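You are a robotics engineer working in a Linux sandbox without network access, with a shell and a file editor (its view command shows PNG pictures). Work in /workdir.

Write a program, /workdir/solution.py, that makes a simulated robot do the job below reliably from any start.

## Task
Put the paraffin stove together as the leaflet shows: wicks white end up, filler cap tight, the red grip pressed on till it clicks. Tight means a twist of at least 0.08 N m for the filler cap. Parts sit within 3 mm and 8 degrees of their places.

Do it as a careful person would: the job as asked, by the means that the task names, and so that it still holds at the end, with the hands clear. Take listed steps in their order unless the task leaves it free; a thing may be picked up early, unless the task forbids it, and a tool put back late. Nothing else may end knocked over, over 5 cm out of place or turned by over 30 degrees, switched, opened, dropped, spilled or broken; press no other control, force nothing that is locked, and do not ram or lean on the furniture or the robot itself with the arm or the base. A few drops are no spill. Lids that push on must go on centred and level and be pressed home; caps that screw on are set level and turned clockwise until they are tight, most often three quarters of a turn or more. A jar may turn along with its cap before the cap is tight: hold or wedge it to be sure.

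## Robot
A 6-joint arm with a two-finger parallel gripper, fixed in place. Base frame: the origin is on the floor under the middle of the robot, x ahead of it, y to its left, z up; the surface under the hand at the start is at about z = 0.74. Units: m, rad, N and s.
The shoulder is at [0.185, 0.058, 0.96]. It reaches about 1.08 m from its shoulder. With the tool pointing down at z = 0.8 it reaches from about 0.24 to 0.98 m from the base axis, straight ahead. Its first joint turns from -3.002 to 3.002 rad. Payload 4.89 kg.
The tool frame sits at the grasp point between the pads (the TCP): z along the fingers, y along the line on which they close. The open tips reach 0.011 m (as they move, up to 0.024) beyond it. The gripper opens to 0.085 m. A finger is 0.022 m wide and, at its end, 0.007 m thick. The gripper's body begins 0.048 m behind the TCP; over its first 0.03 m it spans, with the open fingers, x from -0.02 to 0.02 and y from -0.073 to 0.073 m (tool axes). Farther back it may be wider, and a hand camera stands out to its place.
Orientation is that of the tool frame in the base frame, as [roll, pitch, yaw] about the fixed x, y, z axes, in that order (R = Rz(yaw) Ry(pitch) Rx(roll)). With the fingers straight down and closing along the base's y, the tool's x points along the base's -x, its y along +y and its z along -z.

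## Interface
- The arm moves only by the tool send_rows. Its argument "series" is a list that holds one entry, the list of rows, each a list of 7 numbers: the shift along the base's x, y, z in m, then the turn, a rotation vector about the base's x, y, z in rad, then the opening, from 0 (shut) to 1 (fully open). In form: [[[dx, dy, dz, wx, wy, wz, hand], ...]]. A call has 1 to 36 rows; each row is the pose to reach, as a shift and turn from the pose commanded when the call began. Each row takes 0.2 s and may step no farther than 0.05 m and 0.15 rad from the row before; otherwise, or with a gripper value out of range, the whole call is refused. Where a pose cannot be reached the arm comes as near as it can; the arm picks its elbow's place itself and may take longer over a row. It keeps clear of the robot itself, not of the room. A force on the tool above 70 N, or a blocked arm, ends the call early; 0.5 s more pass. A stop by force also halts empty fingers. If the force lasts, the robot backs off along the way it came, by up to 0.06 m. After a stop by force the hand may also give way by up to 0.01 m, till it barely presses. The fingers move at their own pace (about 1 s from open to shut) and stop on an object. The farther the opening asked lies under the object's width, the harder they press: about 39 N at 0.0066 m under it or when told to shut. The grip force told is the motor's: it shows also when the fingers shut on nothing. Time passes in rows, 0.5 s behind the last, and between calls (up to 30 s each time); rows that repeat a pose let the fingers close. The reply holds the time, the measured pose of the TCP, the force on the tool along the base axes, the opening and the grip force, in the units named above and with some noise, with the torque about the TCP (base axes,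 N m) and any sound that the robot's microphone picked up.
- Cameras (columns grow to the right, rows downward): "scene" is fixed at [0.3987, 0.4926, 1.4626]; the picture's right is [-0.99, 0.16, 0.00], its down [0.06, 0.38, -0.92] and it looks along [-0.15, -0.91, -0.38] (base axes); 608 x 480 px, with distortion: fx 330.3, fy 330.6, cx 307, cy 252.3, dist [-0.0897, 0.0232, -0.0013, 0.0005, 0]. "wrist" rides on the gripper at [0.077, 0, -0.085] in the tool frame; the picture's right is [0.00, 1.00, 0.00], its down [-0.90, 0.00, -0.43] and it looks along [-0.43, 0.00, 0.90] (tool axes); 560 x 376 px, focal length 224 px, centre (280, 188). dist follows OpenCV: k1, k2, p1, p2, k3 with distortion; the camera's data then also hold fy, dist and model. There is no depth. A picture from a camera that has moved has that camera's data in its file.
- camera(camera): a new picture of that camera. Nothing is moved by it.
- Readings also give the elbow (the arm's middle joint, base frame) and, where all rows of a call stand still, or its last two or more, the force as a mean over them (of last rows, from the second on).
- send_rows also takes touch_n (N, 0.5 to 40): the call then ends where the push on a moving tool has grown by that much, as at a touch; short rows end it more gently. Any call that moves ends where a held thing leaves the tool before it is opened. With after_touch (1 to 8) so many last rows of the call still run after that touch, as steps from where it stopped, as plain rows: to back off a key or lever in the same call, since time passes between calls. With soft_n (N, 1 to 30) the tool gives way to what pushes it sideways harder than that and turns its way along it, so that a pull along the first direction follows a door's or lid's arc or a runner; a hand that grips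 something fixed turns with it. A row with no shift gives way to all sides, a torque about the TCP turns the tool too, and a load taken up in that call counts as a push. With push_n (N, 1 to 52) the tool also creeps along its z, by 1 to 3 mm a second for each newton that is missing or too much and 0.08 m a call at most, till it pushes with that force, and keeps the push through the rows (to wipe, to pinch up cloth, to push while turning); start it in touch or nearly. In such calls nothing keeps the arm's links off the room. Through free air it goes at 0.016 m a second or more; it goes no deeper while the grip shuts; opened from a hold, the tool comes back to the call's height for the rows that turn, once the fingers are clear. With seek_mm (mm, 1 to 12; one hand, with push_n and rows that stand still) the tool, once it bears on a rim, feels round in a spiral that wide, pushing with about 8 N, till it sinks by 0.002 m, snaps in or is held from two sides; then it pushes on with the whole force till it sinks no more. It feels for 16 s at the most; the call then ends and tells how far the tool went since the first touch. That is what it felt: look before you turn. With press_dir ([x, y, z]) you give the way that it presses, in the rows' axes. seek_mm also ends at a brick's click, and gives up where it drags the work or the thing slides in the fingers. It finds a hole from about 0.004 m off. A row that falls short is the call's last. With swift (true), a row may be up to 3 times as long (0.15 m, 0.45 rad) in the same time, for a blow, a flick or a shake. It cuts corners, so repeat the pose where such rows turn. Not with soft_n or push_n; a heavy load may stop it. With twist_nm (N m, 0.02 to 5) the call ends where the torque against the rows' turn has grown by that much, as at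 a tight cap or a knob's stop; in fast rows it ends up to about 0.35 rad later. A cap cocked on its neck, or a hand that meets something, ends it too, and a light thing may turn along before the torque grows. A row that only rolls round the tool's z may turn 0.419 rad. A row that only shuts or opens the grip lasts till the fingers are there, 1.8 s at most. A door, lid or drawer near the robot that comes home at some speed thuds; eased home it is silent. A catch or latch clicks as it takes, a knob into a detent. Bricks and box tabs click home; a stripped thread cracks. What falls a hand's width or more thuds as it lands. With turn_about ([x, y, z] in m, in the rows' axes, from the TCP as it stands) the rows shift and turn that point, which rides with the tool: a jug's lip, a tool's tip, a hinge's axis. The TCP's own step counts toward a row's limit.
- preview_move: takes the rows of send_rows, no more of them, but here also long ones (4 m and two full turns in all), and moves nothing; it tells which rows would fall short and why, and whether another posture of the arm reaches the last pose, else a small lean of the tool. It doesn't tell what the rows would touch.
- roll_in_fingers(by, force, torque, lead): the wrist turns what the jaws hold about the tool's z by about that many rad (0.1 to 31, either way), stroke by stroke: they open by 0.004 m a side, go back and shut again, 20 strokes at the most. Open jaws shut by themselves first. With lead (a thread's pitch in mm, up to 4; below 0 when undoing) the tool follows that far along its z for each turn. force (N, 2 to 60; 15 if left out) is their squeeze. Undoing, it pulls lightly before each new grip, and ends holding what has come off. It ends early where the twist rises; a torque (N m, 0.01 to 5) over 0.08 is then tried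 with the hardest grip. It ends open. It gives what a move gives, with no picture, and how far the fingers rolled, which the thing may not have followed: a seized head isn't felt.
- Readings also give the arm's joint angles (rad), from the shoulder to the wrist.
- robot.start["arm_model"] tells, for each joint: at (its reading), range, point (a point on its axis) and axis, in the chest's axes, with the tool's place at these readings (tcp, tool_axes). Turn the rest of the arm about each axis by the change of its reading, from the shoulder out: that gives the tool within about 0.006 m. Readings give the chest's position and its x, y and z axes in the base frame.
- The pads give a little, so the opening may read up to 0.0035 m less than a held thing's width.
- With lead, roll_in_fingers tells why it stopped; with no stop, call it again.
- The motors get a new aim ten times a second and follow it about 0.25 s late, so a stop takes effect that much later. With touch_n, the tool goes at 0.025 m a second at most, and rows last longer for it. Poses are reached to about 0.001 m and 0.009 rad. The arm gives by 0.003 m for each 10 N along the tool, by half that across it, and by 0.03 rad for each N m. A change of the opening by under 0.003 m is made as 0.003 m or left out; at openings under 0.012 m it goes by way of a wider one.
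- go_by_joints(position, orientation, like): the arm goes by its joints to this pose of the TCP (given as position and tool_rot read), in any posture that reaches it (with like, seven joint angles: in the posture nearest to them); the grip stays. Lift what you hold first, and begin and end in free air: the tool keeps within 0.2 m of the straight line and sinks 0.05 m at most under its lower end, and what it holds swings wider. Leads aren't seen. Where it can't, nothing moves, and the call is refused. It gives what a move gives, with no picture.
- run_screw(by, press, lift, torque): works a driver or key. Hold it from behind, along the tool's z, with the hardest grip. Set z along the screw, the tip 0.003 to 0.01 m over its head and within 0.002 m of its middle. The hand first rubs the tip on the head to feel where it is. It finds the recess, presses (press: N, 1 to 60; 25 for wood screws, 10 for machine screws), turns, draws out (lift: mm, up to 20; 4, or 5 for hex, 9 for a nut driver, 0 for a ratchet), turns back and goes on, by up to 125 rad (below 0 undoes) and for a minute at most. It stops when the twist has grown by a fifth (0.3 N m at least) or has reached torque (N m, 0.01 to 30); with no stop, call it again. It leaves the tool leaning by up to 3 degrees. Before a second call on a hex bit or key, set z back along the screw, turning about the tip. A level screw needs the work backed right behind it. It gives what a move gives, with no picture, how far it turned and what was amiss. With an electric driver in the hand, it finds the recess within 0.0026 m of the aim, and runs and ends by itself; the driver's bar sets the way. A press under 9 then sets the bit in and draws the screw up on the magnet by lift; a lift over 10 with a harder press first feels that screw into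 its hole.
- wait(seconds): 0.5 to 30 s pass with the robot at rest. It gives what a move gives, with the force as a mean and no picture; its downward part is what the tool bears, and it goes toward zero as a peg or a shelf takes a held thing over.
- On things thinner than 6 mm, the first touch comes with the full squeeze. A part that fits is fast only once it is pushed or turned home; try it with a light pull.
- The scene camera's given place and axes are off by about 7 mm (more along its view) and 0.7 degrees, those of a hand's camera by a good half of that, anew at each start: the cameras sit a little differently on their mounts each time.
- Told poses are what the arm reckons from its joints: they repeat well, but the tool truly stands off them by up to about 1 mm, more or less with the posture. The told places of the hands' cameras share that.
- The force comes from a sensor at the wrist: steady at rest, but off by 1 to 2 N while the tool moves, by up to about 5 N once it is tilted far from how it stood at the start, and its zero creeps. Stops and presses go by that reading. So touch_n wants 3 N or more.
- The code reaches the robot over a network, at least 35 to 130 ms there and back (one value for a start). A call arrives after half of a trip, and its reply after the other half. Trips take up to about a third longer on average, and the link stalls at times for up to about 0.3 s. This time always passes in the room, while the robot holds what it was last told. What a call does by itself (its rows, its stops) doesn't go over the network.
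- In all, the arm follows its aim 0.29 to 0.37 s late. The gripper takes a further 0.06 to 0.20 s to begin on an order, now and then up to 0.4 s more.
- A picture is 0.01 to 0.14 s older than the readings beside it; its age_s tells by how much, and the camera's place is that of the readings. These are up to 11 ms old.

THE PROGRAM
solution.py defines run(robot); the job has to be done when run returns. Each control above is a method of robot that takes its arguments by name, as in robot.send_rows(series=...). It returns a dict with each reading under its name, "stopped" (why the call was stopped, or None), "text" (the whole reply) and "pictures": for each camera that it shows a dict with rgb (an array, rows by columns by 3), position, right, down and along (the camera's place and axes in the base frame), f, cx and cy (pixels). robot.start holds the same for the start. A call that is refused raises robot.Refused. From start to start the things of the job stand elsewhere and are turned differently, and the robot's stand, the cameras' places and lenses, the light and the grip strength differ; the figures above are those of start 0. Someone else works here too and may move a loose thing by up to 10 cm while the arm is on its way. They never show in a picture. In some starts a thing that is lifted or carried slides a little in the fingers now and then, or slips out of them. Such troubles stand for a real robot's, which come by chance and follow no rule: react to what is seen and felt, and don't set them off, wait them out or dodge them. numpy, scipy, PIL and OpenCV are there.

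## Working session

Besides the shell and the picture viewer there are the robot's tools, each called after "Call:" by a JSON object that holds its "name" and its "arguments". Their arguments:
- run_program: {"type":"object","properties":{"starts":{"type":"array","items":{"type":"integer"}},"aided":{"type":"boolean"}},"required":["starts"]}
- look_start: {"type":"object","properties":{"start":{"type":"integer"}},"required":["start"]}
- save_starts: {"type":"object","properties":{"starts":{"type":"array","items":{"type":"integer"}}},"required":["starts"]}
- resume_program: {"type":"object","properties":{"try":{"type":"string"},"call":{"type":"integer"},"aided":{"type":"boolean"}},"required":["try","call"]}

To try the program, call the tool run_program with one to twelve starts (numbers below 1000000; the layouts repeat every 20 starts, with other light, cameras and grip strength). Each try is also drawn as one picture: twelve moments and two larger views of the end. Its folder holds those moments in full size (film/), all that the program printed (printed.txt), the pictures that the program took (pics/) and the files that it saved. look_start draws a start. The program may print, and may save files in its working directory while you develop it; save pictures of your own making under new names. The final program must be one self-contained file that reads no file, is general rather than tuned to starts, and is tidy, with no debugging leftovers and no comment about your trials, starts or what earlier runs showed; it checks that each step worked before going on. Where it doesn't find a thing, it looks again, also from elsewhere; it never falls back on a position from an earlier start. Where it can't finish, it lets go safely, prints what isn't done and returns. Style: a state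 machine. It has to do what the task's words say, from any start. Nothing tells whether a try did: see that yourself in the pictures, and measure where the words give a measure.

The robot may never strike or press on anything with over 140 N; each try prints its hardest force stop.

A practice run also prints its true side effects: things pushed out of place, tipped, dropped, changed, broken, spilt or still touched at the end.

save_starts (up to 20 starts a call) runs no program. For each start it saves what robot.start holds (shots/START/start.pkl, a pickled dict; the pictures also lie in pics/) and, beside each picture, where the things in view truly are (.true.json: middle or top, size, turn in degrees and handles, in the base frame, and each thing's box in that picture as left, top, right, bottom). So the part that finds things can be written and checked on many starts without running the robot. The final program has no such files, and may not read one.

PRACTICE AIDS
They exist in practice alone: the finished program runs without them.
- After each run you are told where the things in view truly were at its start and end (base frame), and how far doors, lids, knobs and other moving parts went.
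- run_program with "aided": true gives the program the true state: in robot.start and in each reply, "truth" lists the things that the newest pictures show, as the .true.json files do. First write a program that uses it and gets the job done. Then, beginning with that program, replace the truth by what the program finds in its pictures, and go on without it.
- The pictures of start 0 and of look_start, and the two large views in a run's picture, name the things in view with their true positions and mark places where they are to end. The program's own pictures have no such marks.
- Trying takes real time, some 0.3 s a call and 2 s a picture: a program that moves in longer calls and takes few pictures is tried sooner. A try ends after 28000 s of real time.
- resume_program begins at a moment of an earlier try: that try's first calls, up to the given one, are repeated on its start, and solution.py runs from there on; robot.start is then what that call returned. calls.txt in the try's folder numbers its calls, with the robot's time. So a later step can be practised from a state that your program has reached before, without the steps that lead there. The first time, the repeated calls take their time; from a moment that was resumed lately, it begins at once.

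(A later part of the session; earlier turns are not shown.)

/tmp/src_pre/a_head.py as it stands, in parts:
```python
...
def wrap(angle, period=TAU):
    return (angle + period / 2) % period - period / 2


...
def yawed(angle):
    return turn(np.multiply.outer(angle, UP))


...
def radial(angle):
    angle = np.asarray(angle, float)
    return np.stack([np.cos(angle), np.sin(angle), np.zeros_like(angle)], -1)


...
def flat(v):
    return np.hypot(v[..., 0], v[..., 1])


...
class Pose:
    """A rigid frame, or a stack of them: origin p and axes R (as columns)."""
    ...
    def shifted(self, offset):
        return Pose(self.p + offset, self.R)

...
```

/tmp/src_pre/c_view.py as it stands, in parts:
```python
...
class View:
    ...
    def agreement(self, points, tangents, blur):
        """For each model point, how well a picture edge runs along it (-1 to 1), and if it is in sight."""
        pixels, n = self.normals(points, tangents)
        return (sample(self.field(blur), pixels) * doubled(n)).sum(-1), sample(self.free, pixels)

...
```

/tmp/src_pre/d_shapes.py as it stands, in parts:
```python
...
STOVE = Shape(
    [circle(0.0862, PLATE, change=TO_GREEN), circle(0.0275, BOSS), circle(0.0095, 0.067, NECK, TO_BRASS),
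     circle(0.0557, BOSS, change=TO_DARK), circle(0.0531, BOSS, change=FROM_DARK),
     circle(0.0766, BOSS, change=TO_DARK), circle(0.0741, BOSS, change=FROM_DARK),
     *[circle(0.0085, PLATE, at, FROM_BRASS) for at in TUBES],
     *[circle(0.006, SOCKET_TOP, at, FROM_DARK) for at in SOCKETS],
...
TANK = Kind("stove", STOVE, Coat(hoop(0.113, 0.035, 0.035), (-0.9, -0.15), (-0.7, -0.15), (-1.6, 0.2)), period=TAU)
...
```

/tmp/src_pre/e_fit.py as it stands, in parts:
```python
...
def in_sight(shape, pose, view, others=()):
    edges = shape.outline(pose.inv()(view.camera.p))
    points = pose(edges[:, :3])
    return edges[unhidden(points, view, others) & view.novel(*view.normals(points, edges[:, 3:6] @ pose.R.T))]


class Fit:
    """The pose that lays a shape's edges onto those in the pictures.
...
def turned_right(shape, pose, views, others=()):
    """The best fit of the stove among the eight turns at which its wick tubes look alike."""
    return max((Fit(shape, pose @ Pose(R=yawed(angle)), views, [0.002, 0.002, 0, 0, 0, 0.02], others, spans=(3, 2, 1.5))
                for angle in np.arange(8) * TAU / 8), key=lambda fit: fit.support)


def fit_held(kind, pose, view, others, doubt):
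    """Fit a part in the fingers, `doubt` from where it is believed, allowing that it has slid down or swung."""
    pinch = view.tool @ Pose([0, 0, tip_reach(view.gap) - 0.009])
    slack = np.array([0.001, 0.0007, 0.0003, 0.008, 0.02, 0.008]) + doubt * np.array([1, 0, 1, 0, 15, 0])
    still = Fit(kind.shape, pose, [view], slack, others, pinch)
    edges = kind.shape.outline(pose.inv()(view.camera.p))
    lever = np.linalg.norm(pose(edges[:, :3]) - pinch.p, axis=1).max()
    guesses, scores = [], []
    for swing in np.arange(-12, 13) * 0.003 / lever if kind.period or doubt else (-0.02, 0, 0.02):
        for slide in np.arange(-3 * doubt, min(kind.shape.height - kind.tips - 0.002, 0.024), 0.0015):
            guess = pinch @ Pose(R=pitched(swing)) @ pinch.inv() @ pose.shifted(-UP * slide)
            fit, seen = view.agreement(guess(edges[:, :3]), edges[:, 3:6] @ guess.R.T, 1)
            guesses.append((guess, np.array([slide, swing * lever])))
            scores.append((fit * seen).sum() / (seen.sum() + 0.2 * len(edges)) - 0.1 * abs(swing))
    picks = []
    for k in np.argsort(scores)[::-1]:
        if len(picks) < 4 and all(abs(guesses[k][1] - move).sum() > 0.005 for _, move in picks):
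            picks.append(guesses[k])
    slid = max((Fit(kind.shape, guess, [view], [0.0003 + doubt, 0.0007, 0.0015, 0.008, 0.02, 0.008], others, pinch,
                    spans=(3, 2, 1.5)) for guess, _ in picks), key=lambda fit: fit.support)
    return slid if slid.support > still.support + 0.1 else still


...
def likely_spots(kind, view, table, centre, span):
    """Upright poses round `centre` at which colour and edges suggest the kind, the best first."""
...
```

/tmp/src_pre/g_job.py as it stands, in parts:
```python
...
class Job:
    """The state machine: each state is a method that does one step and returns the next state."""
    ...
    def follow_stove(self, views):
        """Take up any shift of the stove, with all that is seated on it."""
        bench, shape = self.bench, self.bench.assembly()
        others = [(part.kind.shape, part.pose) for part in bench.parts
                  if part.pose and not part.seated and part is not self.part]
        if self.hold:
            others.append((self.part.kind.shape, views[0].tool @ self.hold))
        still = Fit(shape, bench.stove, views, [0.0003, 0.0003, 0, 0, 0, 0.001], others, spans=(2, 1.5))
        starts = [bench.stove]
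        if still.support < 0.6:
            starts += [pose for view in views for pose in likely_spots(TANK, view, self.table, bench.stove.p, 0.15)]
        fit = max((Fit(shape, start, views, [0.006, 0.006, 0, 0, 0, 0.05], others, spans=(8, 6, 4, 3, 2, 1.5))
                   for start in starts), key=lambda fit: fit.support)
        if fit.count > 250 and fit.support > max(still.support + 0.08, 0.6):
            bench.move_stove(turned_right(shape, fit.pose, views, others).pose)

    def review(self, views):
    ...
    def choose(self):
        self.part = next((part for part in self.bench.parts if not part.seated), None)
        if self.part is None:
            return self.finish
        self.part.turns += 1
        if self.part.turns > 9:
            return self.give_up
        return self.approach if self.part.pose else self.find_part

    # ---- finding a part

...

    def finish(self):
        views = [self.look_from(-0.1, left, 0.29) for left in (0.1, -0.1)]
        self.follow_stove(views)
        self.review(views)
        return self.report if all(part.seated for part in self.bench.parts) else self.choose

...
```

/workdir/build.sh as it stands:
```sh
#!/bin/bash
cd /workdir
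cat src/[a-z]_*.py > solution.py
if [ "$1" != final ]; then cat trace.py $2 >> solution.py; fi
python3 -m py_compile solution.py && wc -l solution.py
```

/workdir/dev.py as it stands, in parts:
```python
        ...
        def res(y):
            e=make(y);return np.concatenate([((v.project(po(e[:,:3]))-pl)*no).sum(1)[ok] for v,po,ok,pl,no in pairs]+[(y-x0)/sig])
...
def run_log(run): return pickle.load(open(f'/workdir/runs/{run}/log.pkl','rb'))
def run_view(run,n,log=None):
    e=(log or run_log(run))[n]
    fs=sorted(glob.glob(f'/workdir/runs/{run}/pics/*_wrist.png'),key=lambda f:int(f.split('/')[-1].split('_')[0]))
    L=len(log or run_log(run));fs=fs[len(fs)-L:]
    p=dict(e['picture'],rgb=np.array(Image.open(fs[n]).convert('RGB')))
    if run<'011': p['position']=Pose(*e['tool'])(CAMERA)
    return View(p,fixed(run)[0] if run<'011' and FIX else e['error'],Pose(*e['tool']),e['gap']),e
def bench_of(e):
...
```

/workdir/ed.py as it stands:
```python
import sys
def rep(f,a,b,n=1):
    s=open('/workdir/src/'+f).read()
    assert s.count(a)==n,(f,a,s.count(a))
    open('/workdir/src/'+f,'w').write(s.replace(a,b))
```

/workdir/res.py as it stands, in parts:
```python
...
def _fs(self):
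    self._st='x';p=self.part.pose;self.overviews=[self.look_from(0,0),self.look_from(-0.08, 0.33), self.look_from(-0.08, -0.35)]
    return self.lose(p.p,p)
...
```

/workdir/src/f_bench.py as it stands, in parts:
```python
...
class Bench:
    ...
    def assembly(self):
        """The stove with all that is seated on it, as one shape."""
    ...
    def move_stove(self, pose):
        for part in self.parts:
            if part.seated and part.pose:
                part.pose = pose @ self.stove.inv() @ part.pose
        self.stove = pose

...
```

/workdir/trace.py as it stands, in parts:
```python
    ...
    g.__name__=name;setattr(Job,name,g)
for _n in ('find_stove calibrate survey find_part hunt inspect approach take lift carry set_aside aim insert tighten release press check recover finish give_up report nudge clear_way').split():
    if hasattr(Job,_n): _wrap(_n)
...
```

View /workdir/v/a.png

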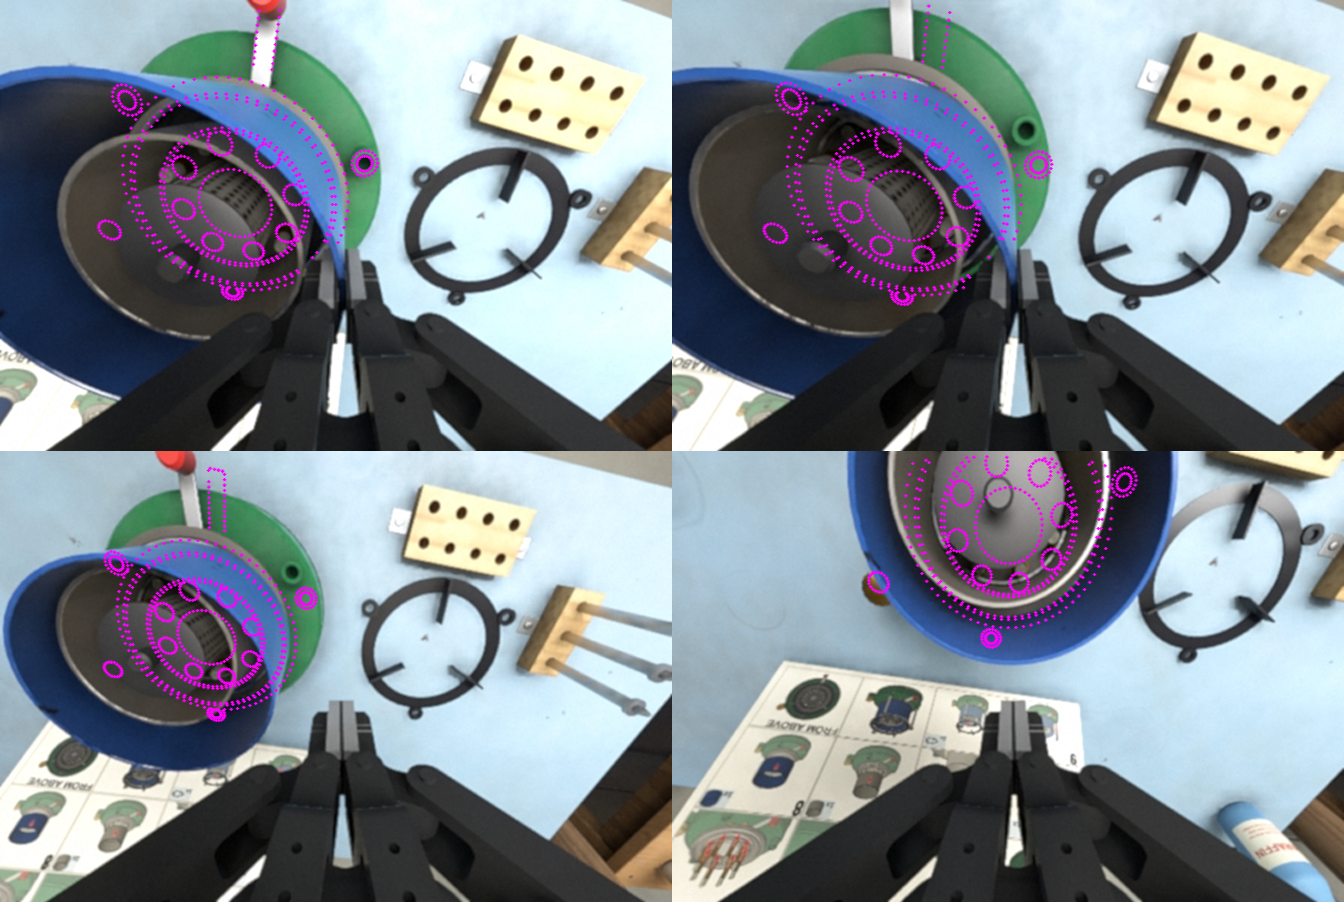

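```bash
cd /workdir && python3 - <<'E'
from ed import rep
rep('e_fit.py','''def fit_held(''','''def moved_guess(shape, pose, views, others):
    """The pose, shifted over the table and then turned to where the pictures bear the shape out best."""
    def merit(tried, offsets=np.zeros((1, 3))):
        total = 0
        for view in views:
            edges = in_sight(shape, tried, view, others)[::1 + 2 * (len(offsets) > 1)]
            fit, seen = view.agreement(tried(edges[:, :3]) + offsets[:, None], edges[:, 3:6] @ tried.R.T, 2)
            total += ((fit - 0.1) * seen).sum(1)
        return total

    grid = np.mgrid[-0.12:0.12:0.003, -0.12:0.12:0.003, :1].reshape(3, -1).T
    pose = pose.shifted(grid[merit(pose, grid).argmax()])
    pose = Fit(shape, pose, views, [0.003, 0.003, 0, 0, 0, 0], others).pose
    return max((pose @ Pose(R=yawed(angle)) for angle in np.arange(-0.8, 0.8, 0.03)), key=merit)


def fit_held(''')
rep('g_job.py','''        starts = [bench.stove]
        if still.support < 0.6:
            starts += [pose for view in views for pose in likely_spots(TANK, view, self.table, bench.stove.p, 0.15)]
''','''        starts = [bench.stove, *([moved_guess(shape, bench.stove, views, others)] if still.support < 0.6 else [])]
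''')
rep('g_job.py','''        if fit.count > 250 and fit.support > max(still.support + 0.08, 0.6):
            bench.move_stove(turned_right(shape, fit.pose, views, others).pose)
''','''        if fit.count > 250 and fit.support > max(still.support + 0.08, min(still.support + 0.25, 0.6), 0.45):
            bench.move_stove(fit.pose)
''')
E
cat > t52.py <<'E'
import os
os.environ['OMP_NUM_THREADS']=os.environ['OPENBLAS_NUM_THREADS']='1'
exec(open('/workdir/dev.py').read())
import sys,random
def job_of(e):
    j=Job.__new__(Job);j.bench=bench_of(e);j.table=e['table'];j.part=j.bench.parts[e['part']] if e['part'] is not None else None;j.hold=e['hold'] and Pose(*e['hold']);return j
if sys.argv[1]=='case':
    run='018_start86';L=run_log(run)
    for ns in ([63],[64],range(65,70),range(70,75)):
        j=job_of(L[ns[0]]);t=time.time();j.follow_stove([run_view(run,n,L)[0] for n in ns]);print(list(ns),j.bench.stove.p,np.degrees(j.bench.stove.yaw),'%.1fs'%(time.time()-t))
    sys.exit()
R=random.Random(int(sys.argv[2]));rs=np.random.default_rng(int(sys.argv[2]));res={}
runs=[os.path.basename(d) for d in sorted(glob.glob('runs/01[45]*'))]
for it in range(int(sys.argv[3])):
    run=R.choice(runs);L=run_log(run);five=it%3==0
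    c=[e['n'] for e in L if (e['state'] in('inspect','hunt') and e['n']+4<len(L) and L[e['n']-1]['state']!=e['state'] if five else e['state']=='aim' and (e['part']>9 or R.random()<.4))]
    if not c: continue
    n=R.choice(c);ns=range(n,n+5) if five else [n];e=L[n];j=job_of(e);S=j.bench.stove
    if five and j.part: j.part.pose=None
    if sys.argv[1]=='move':
        d=rs.uniform(.005,.1) if R.random()<.5 else rs.uniform(.005,.03);j.bench.move_stove(Pose(S.p+d*radial(rs.uniform(0,7)),S.R@yawed(rs.uniform(-.4,.4))))
    S0=j.bench.stove;j.follow_stove([run_view(run,k,L)[0] for k in ns]);Q=j.bench.stove
    err=flat(Q.p-S.p)*1000,np.degrees(wrap(Q.yaw-S.yaw));ok=err[0]<2 and abs(err[1])<1
    key=('five' if five else 'one','ok' if ok else 'kept' if Q is S0 else 'WRONG');res[key]=res.get(key,0)+1
    if not ok: print(run,n,e['state'],e['part'],key,'%.0f'%(1000*flat(S0.p-S.p)),'%.1f %.1f'%err,flush=True)
print(res)
E
python3 t52.py case; (python3 t52.py move 1 150 > v/o1.txt 2>&1 &); python3 t52.py still 2 240; sleep 20; cat v/o1.txt
```

```text
[63] [ 0.6843 -0.4403  0.7394] 142.8080744531469 1.6s
[64] [ 0.684  -0.4404  0.7394] 142.9281743727733 1.7s
[65, 66, 67, 68, 69] [ 0.6841 -0.4403  0.7394] 142.83649311020412 7.9s
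[70, 71, 72, 73, 74] [ 0.6839 -0.4404  0.7394] 142.78389076633792 8.3s
014_start77 40 aim 5 ('one', 'WRONG') 0 3.0 1.6
{('one', 'ok'): 159, ('five', 'ok'): 58, ('one', 'WRONG'): 1}
015_start89 98 aim 12 ('one', 'kept') 48 48.1 -4.4
015_start85 94 aim 12 ('one', 'kept') 96 96.4 1.9
014_start70 7 aim 0 ('one', 'kept') 54 54.0 5.7
015_start85 66 inspect 9 ('five', 'kept') 20 19.8 15.6
015_start86 126 aim 14 ('one', 'WRONG') 10 0.3 -30.8
015_start86 126 aim 14 ('one', 'WRONG') 26 0.2 49.5
015_start90 132 aim 14 ('one', 'kept') 11 11.1 -13.2
014_start69 53 aim 12 ('one', 'kept') 22 22.4 -5.7
014_start69 69 aim 16 ('one', 'kept') 61 60.7 10.4
014_start75 49 aim 11 ('one', 'kept') 97 96.7 -9.4
015_start91 278 aim 15 ('one', 'kept') 26 26.0 21.8
014_start74 26 inspect 4 ('five', 'kept') 13 12.7 20.2
```

```bash
cd /workdir && sleep 100; cat v/o1.txt | tail -8; python3 - <<'E'
import glob,re
from collections import Counter
n=0;low=[]
for f in sorted(glob.glob('runs/01[345]*/trace.txt')):
    st=None;L=open(f).read().splitlines()
    for i,l in enumerate(L):
        if l[:1].isalpha(): st=l
        if 'fit STOVE' in l and st.split()[0] in('aim','insert'):
            if 'held sup' in L[i-1]:
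                n+=1;s=float(l.split()[3])
                if s<=.45: low.append((f[5:16],st,s,int(l.split()[4]),[ (float(x.split()[3]),int(x.split()[4])) for x in L[i+1:i+2] if 'ASSEMBLY' in x]))
print(n,len(low))
for x in low: print(x)
E
```

```text
014_start69 65 aim 15 ('one', 'kept') 16 16.2 -18.6
015_start88 138 aim 16 ('one', 'WRONG') 20 0.5 4.9
015_start91 121 inspect 10 ('five', 'kept') 32 32.4 11.0
015_start90 132 aim 14 ('one', 'WRONG') 46 0.6 -45.2
014_start71 66 aim 15 ('one', 'kept') 65 65.0 -21.4
015_start86 126 aim 14 ('one', 'WRONG') 22 0.4 -1.6
015_start86 7 aim 0 ('one', 'kept') 97 96.8 15.5
015_start86 160 aim 16 ('one', 'kept') 21 20.5 -4.6
1061 8
('013_start61', 'aim large sleeve#12', 0.24, 352, [(0.23, 513)])
('013_start65', 'aim post#14', 0.0, 0, [(0.61, 213)])
('014_start72', 'aim post#14', 0.0, 0, [(0.62, 220)])
('015_start85', 'aim post#14', 0.0, 0, [(0.59, 199)])
('015_start85', 'aim post#15', 0.4, 95, [(0.66, 230)])
('015_start86', 'insert post#15', 0.42, 99, [(0.65, 227)])
('015_start90', 'aim post#14', 0.45, 297, [])
('015_start90', 'aim post#14', 0.45, 115, [])
```

```bash
cd /workdir && tail -1 v/o1.txt; python3 mkres.py 018_start86 65 && sed -i 's/self.overviews=\[self.look_from(0,0),/self.overviews=[self.look_from(0,0.1),/' res.py && ./build.sh dev res.py
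```

```text
015_start86 160 aim 16 ('one', 'kept') 21 20.5 -4.6
call ['323', '718.0', 's', 'camera'] 718.0 inspect 13 [True, True, True, True, True, True, True, True, True, True, True, True, True, False, False, False, False, False]
2115 solution.py
```

Call:
{"name": "resume_program", "arguments": {"try": "018_start86", "call": 323, "aided": true}}

```text
start 86: the program ran to its end; ended at 994 s after 97 calls; force stops 2, the hardest at 70 N; side effects: ps knob on the floor; picture: runs/019_start86/film.png
truly, at the start (base frame, m): stove wick middle [0.818, -0.147, 0.77], turned -135.0 degrees; stove wick middle [0.797, -0.168, 0.77], turned -135.0 degrees; stove wick middle [0.776, -0.189, 0.77], turned -135.0 degrees; stove wick middle [0.754, -0.21, 0.77], turned -135.0 degrees; stove wick middle [0.794, -0.122, 0.77], turned -135.0 degrees; stove wick middle [0.773, -0.144, 0.77], turned -135.0 degrees; stove wick middle [0.752, -0.165, 0.77], turned -135.0 degrees; stove wick middle [0.73, -0.186, 0.77], turned -135.0 degrees; small pierced sleeve middle [0.495, -0.527, 0.777], turned 40.0 degrees; large pierced sleeve middle [0.352, -0.781, 0.78], turned 46.0 degrees; heat shield middle [0.588, -0.692, 0.789], turned -138.0 degrees; flame spreader middle [0.352, -0.608, 0.753], turned 144.0 degrees; stove post middle [0.922, -0.088, 0.816], turned -135.0 degrees; stove post middle [0.947, -0.113, 0.816], turned -135.0 degrees; stove post middle [0.973, -0.139, 0.816], turned -135.0 degrees; pot ring middle [0.89, -0.265, 0.75], turned -128.0 degrees
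truly, at the end (base frame, m): stove wick middle [0.713, -0.483, 0.824], turned -150.0 degrees; stove wick middle [0.678, -0.483, 0.824], turned 165.0 degrees; stove wick middle [0.655, -0.459, 0.824], turned -168.0 degrees; stove wick middle [0.654, -0.425, 0.824], turned 162.0 degrees; stove wick middle [0.679, -0.4, 0.825], turned -150.0 degrees; stove wick middle [0.713, -0.401, 0.824], turned 165.0 degrees; stove wick middle [0.737, -0.425, 0.824], turned 165.0 degrees; stove wick middle [0.737, -0.459, 0.824], turned 165.0 degrees; small pierced sleeve middle [0.446, -0.504, 0.777], turned 32.0 degrees; large pierced sleeve middle [0.352, -0.781, 0.78], turned 46.0 degrees; heat shield middle [0.59, -0.702, 0.789], turned -137.0 degrees; flame spreader middle [0.352, -0.608, 0.753], turned 144.0 degrees; stove post middle [0.922, -0.088, 0.816], turned -135.0 degrees; pot ring middle [0.89, -0.265, 0.75], turned -128.0 degrees; filler cap middle [0.66, -0.574, 0.805], turned -55.0 degrees; lever grip middle [0.457, -0.277, 0.011], turned -156.0 degrees
the red grip doesn't show in its place
the small sleeve doesn't show in its place
the large sleeve doesn't show in its place
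the red grip is nowhere to be seen
Not in place: red grip, small sleeve, large sleeve, heat shield, post, post, post, pot ring
```

```bash
cd /workdir && grep -ci "stopped\|force on the tool" runs/019_start86/trace.txt; grep -v "     fit\|   pic" runs/019_start86/trace.txt | cut -c1-170 | head -24; awk '/^      t/{gsub(/[\[\],]/,""); f=sqrt($6*$6+$7*$7+$8*$8); if(f>m)m=f} END{print "max force in my part",m}' runs/019_start86/trace.txt; wc -l runs/019_start86/calls.txt runs/018_start86/calls.txt; sed -n '52,58p;320,326p' runs/019_start86/calls.txt; sed -n '52,58p;320,326p' runs/018_start86/calls.txt; tail -1 v/o1.txt
```

```text
0
      t717.6 [767.5 -370.6 1069.1] F [-0.1, -0.2, -0.1] gap 0.0 stops so far: 2, the hardest at 70 N
      t721.3 [873.9 -151.5 1069.2] F [-0.4, -0.4, 0.1] gap 0.0 stops so far: 2, the hardest at 70 N
      t727.8 [392.6 -632.8 1069.2] F [-0.2, -0.6, 0.3] gap 0.0 stops so far: 2, the hardest at 70 N
inspect heat shield#13
      t733.1 [762.8 -332.2 1005.0] F [-0.3, -0.2, 0.0] gap 0.0 stops so far: 2, the hardest at 70 N
      t736.2 [769.1 -491.2 1004.3] F [-0.2, -0.1, 0.0] gap 0.0 stops so far: 2, the hardest at 70 N
      t739.2 [618.0 -541.2 1004.8] F [0.1, -0.3, -0.2] gap 0.0 stops so far: 2, the hardest at 70 N
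      t743.9 [629.3 -331.0 1005.3] F [-0.2, -0.2, -0.1] gap 0.0 stops so far: 2, the hardest at 70 N
      t747.2 [799.8 -443.2 1005.1] F [-0.4, -0.1, 0.4] gap 0.0 stops so far: 2, the hardest at 70 N
     colour 0.02
     FALLEN 
inspect heat shield#13
hunt heat shield#13
      t772.9 [798.9 -443.0 1063.2] F [-0.3, 0.0, -0.1] gap 0.0 stops so far: 2, the hardest at 70 N
      t777.9 [675.5 -420.1 1063.4] F [0.1, -0.2, 0.2] gap 0.0 stops so far: 2, the hardest at 70 N
      t781.0 [809.9 -328.0 1063.3] F [-0.3, -0.0, 0.5] gap 0.0 stops so far: 2, the hardest at 70 N
      t785.0 [583.3 -554.4 1063.3] F [-0.2, -0.0, 0.4] gap 0.0 stops so far: 2, the hardest at 70 N
      t789.8 [739.4 -491.0 1063.6] F [-0.4, -0.2, 0.3] gap 0.0 stops so far: 2, the hardest at 70 N
      t796.0 [607.2 -352.9 1063.4] F [0.2, 0.0, 0.2] gap 0.0 stops so far: 2, the hardest at 70 N
      t797.9 [590.9 -334.8 1063.5] F [-0.0, -0.0, 0.3] gap 0.0 stops so far: 2, the hardest at 70 N
     FALLEN s0.79 m184 c0.98 t0 [590.7 -703.4 786.3] (true [-0.7 1.4 2.7] t0)
inspect heat shield#13
      t824.5 [687.5 -620.4 913.5] F [-0.4, -0.1, 0.4] gap 0.0 stops so far: 2, the hardest at 70 N
      t827.4 [583.5 -694.0 988.1] F [-0.1, 0.2, 0.2] gap 0.0 stops so far: 2, the hardest at 70 N
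max force in my part 1.17047
  420 runs/019_start86/calls.txt
  410 runs/018_start86/calls.txt
  830 total
52 189.6 s camera
53 202.2 s send_rows
54 202.3 s camera
55 205.9 s send_rows
56 205.9 s camera
57 210.2 s send_rows
58 210.2 s camera
320 711.7 s send_rows
321 711.7 s camera
322 713.9 s send_rows
323 714.0 s camera
324 717.6 s send_rows
325 717.6 s camera
326 721.3 s send_rows
52 189.6 s camera
53 202.2 s send_rows
54 202.3 s camera
55 205.9 s send_rows
56 205.9 s camera
57 210.2 s send_rows
58 210.2 s camera
320 715.7 s send_rows
321 715.8 s camera
322 718.0 s send_rows
323 718.0 s camera
324 721.0 s send_rows
325 721.1 s camera
326 724.1 s send_rows
{('five', 'ok'): 32, ('one', 'ok'): 81, ('one', 'kept'): 12, ('five', 'kept'): 4, ('one', 'WRONG'): 7}
```

```bash
cd /workdir && cat v/o1.txt | sort -k5 | head -30; cat > t53.py <<'E'
exec(open('/workdir/t52.py').read().split("if sys.argv")[0])
for run,n,k in (('015_start85',66,5),('014_start74',26,5),('015_start91',121,5),('015_start89',98,1),('014_start69',53,1),('014_start70',7,1),('014_start69',69,1),('014_start69',65,1),('015_start86',126,1),('015_start88',138,1)):
    L=run_log(run);e=L[n];j=job_of(e);b=j.bench;V=[run_view(run,q,L)[0] for q in range(n,n+k)]
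    others=[(p.kind.shape,p.pose) for p in b.parts if p.pose and not p.seated and p is not j.part]
    if j.hold: others.append((j.part.kind.shape,V[0].tool@j.hold))
    f=Fit(b.assembly(),b.stove,V,[.001,.001,0,0,0,.005],others,spans=(2,1.5));print(run,n,e['part'],'%.2f'%f.support,f.count,end=' | ')
    for d,a in ((.02,.2),(.05,-.2)):
        g=moved_guess(b.assembly(),Pose(b.stove.p+[d,0,0],b.stove.R@yawed(a)),V,others);print('%.1f %.1f'%(1000*flat(g.p-b.stove.p),np.degrees(wrap(g.yaw-b.stove.yaw))),end=' | ')
    print()
E
python3 t53.py
```

```text
{('five', 'ok'): 32, ('one', 'ok'): 81, ('one', 'kept'): 12, ('five', 'kept'): 4, ('one', 'WRONG'): 7}
014_start74 26 inspect 4 ('five', 'kept') 13 12.7 20.2
015_start89 91 inspect 12 ('five', 'kept') 19 19.3 20.7
015_start85 66 inspect 9 ('five', 'kept') 20 19.8 15.6
015_start91 121 inspect 10 ('five', 'kept') 32 32.4 11.0
015_start86 126 aim 14 ('one', 'WRONG') 10 0.3 -30.8
014_start77 40 aim 5 ('one', 'WRONG') 10 3.0 1.6
015_start88 138 aim 16 ('one', 'WRONG') 20 0.5 4.9
015_start86 126 aim 14 ('one', 'WRONG') 22 0.4 -1.6
015_start86 126 aim 14 ('one', 'WRONG') 26 0.2 49.5
015_start85 127 aim 15 ('one', 'WRONG') 27 1.1 12.0
015_start90 132 aim 14 ('one', 'WRONG') 46 0.6 -45.2
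015_start90 132 aim 14 ('one', 'kept') 11 11.1 -13.2
014_start69 65 aim 15 ('one', 'kept') 16 16.2 -18.6
015_start86 160 aim 16 ('one', 'kept') 21 20.5 -4.6
014_start69 53 aim 12 ('one', 'kept') 22 22.4 -5.7
015_start91 278 aim 15 ('one', 'kept') 26 26.0 21.8
015_start89 98 aim 12 ('one', 'kept') 48 48.1 -4.4
014_start70 7 aim 0 ('one', 'kept') 54 54.0 5.7
014_start69 69 aim 16 ('one', 'kept') 61 60.7 10.4
014_start71 66 aim 15 ('one', 'kept') 65 65.0 -21.4
015_start85 94 aim 12 ('one', 'kept') 96 96.4 1.9
014_start75 49 aim 11 ('one', 'kept') 97 96.7 -9.4
015_start86 7 aim 0 ('one', 'kept') 97 96.8 15.5
015_start85 66 9 0.61 77 | 12.1 34.4 | 20.5 -10.9 | 
014_start74 26 4 0.76 174 | 7.6 10.3 | 7.5 9.7 | 
015_start91 121 10 0.59 135 | 28.1 12.0 | 26.6 -10.9 | 
015_start89 98 12 0.81 419 | 169.3 41.3 | 190.0 -33.2 | 
014_start69 53 12 0.84 452 | 0.2 0.0 | 179.0 30.4 | 
014_start70 7 0 0.95 229 | 0.2 0.0 | 6.6 -53.9 | 
014_start69 69 16 0.79 281 | 0.5 0.0 | 26.8 -10.9 | 
014_start69 65 15 0.80 233 | 1.0 0.0 | 1.0 -0.6 | 
015_start86 126 14 0.55 257 | 0.2 8.6 | 0.3 9.7 | 
015_start88 138 16 0.71 353 | 0.6 8.6 | 0.5 8.0 | 
```

```bash
cd /workdir && python3 - <<'E'
from ed import rep
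rep('g_job.py','''        if self.part is None:
            return self.finish
        self.part.turns += 1
        if self.part.turns > 9:
            return self.give_up
''','''        if self.part is None:
            return self.look_over
        self.part.turns += 1
        if self.part.turns > 11:
            return self.give_up
        if self.part.turns % 4 == 0:
            return self.look_over
''')
rep('g_job.py','''    def finish(self):
''','''    def look_over(self):
        """Make sure of the stove and of all that is seated on it: at the end, and when a part keeps failing."""
''')
E
sed -i 's/recover finish give_up/recover finish look_over give_up/' trace.py; python3 mkres.py 015_start91 33 && ./build.sh dev res.py; awk 'length>120' src/*.py
```

```text
call ['120', '343.2', 's', 'camera'] 343.2 inspect 3 [True, True, True, False, False, False, False, False, False, False, False, False, False, False, False, False, False, False]
2118 solution.py
```

Call:
{"name": "resume_program", "arguments": {"try": "015_start91", "call": 120, "aided": true}}

```text
start 91: the program ran to its end; ended at 942 s after 295 calls; force stops 0; side effects: none; picture: runs/020_start91/film.png
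truly, at the start (base frame, m): stove wick middle [0.783, -0.111, 0.77], turned -135.0 degrees; stove wick middle [0.762, -0.132, 0.77], turned -135.0 degrees; stove wick middle [0.74, -0.153, 0.77], turned -135.0 degrees; stove wick middle [0.719, -0.175, 0.77], turned -135.0 degrees; stove wick middle [0.759, -0.087, 0.77], turned -135.0 degrees; stove wick middle [0.738, -0.108, 0.77], turned -135.0 degrees; stove wick middle [0.716, -0.129, 0.77], turned -135.0 degrees; stove wick middle [0.695, -0.151, 0.77], turned -135.0 degrees; small pierced sleeve middle [0.527, -0.561, 0.777], turned -131.0 degrees; large pierced sleeve middle [0.255, -0.712, 0.78], turned 135.0 degrees; heat shield middle [0.597, -0.74, 0.789], turned -133.0 degrees; flame spreader middle [0.422, -0.507, 0.753], turned 127.0 degrees; stove post middle [0.887, -0.052, 0.816], turned -135.0 degrees; stove post middle [0.912, -0.078, 0.816], turned -135.0 degrees; stove post middle [0.938, -0.103, 0.816], turned -135.0 degrees; pot ring middle [0.899, -0.285, 0.75], turned -123.0 degrees
truly, at the end (base frame, m): stove wick middle [0.644, -0.365, 0.824], turned -165.0 degrees; stove wick middle [0.679, -0.366, 0.824], turned 165.0 degrees; small pierced sleeve middle [0.661, -0.407, 0.867], turned -115.0 degrees; large pierced sleeve middle [0.661, -0.407, 0.87], turned -180.0 degrees; heat shield middle [0.661, -0.407, 0.879], turned -130.0 degrees; flame spreader middle [0.66, -0.407, 0.911], turned 157.0 degrees; stove post middle [0.561, -0.433, 0.871], turned -120.0 degrees; stove post middle [0.688, -0.307, 0.871], turned 135.0 degrees; stove post middle [0.734, -0.48, 0.871], turned -165.0 degrees; pot ring middle [0.669, -0.415, 0.945], turned -135.0 degrees; filler cap middle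 [0.625, -0.539, 0.805], turned -17.0 degrees; lever grip middle [0.566, -0.311, 0.82], turned -124.0 degrees; stove tank middle [0.646, -0.404, 0.788], turned -135.0 degrees
The stove is put together.
```

```bash
cd /workdir && grep -v "^      t[0-9]" runs/020_start91/trace.txt | grep -v "     fit\|   pic" | cut -c1-200 | head -32; cat sm.sh
```

```text
inspect wick#3
     FALLEN s0.81 m39 c0.75 t90 [629.8 -391.1 835.7] (true [0.2 -0.9 -0.7] t90)
approach wick#3
     PLAN cost 27.1 rescue aside slant 0 lean 90 tcp [15.8 -8.0 30.0]
take wick#3
lift wick#3
set_aside wick#3
     PLACE [406.4 -603.8 744.3] tilt 90 slant 0
inspect wick#3
     FALLEN s0.88 m58 c0.86 t91 [406.5 -632.8 745.7] (true [0.5 -0.2 -0.7] t90) ; s0.60 m1 c0.41 t3 [497.4 -564.0 788.9] (true [-90.4 -69.0 -43.9] t90)
approach wick#3
     PLAN cost 5.8 rescue direct slant 31 lean 60 tcp [-22.5 0.0 55.7]
take wick#3
lift wick#3
carry wick#3
aim wick#3
     TRUE-held (true [0.7 -0.4 0.2] t1)
     held sup 0.87 39 moved [0.2 -0.7 -0.4] tilt 0.014 (true [1.5 -0.1 0.2] t1)
     TRUE-held (true [1.5 -0.5 0.3] t1)
     held sup 0.82 38 moved [0.5 -0.1 -0.9] tilt 0.013 (true [2.4 -0.7 0.4] t1)
   above seat 41.7 off [0.3 -0.6] tilt 0.011
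insert wick#3
     TRUE-held (true [2.0 0.3 0.4] t2)
     held sup 0.86 36 moved [-1.5 0.5 1.3] tilt 0.033 (true [0.7 0.2 -0.2] t2)
   above seat 15.6 off [0.6 -0.6] tilt 0.003
release wick#3
check wick#3
     colour 1.00
approach wick#4
     PLAN cost 2.1 usual direct slant 0 lean 0 tcp [0.0 0.0 68.3]
     colour 1.00
take wick#4
#!/bin/bash
# short summary of the traces of a batch
for d in runs/$1_*; do echo "== $d"; grep -E '!!|SKIPPED|STOVE MOVED|PLACE|rescue|^hunt' $d/trace.txt | sed -E "s/ +/ /g; s/tcp.*//; s/!! Trouble\(.//; s/.\)$//; s/PLAN cost //; s/INDUCED DROP/DROP/; s/\[[-0-9. ]*\] tilt/t/;s/stopped in row [0-9]*: the held thing left.*/REALSLIP/" | uniq -c | sed -E 's/^ *1 +//; s/^ *([0-9]+) +/\1x /' | cut -c1-110 | tr '\n' '|'; echo; done
```

```bash
cd /workdir && rm -rf src_b021 && cp -r src src_b021 && ./build.sh final && python3 -m pyflakes solution.py 2>&1 | head; grep -n "open(\|pickle\|_say" solution.py | head
```

```text
2014 solution.py
python3.13: No module named pyflakes
```

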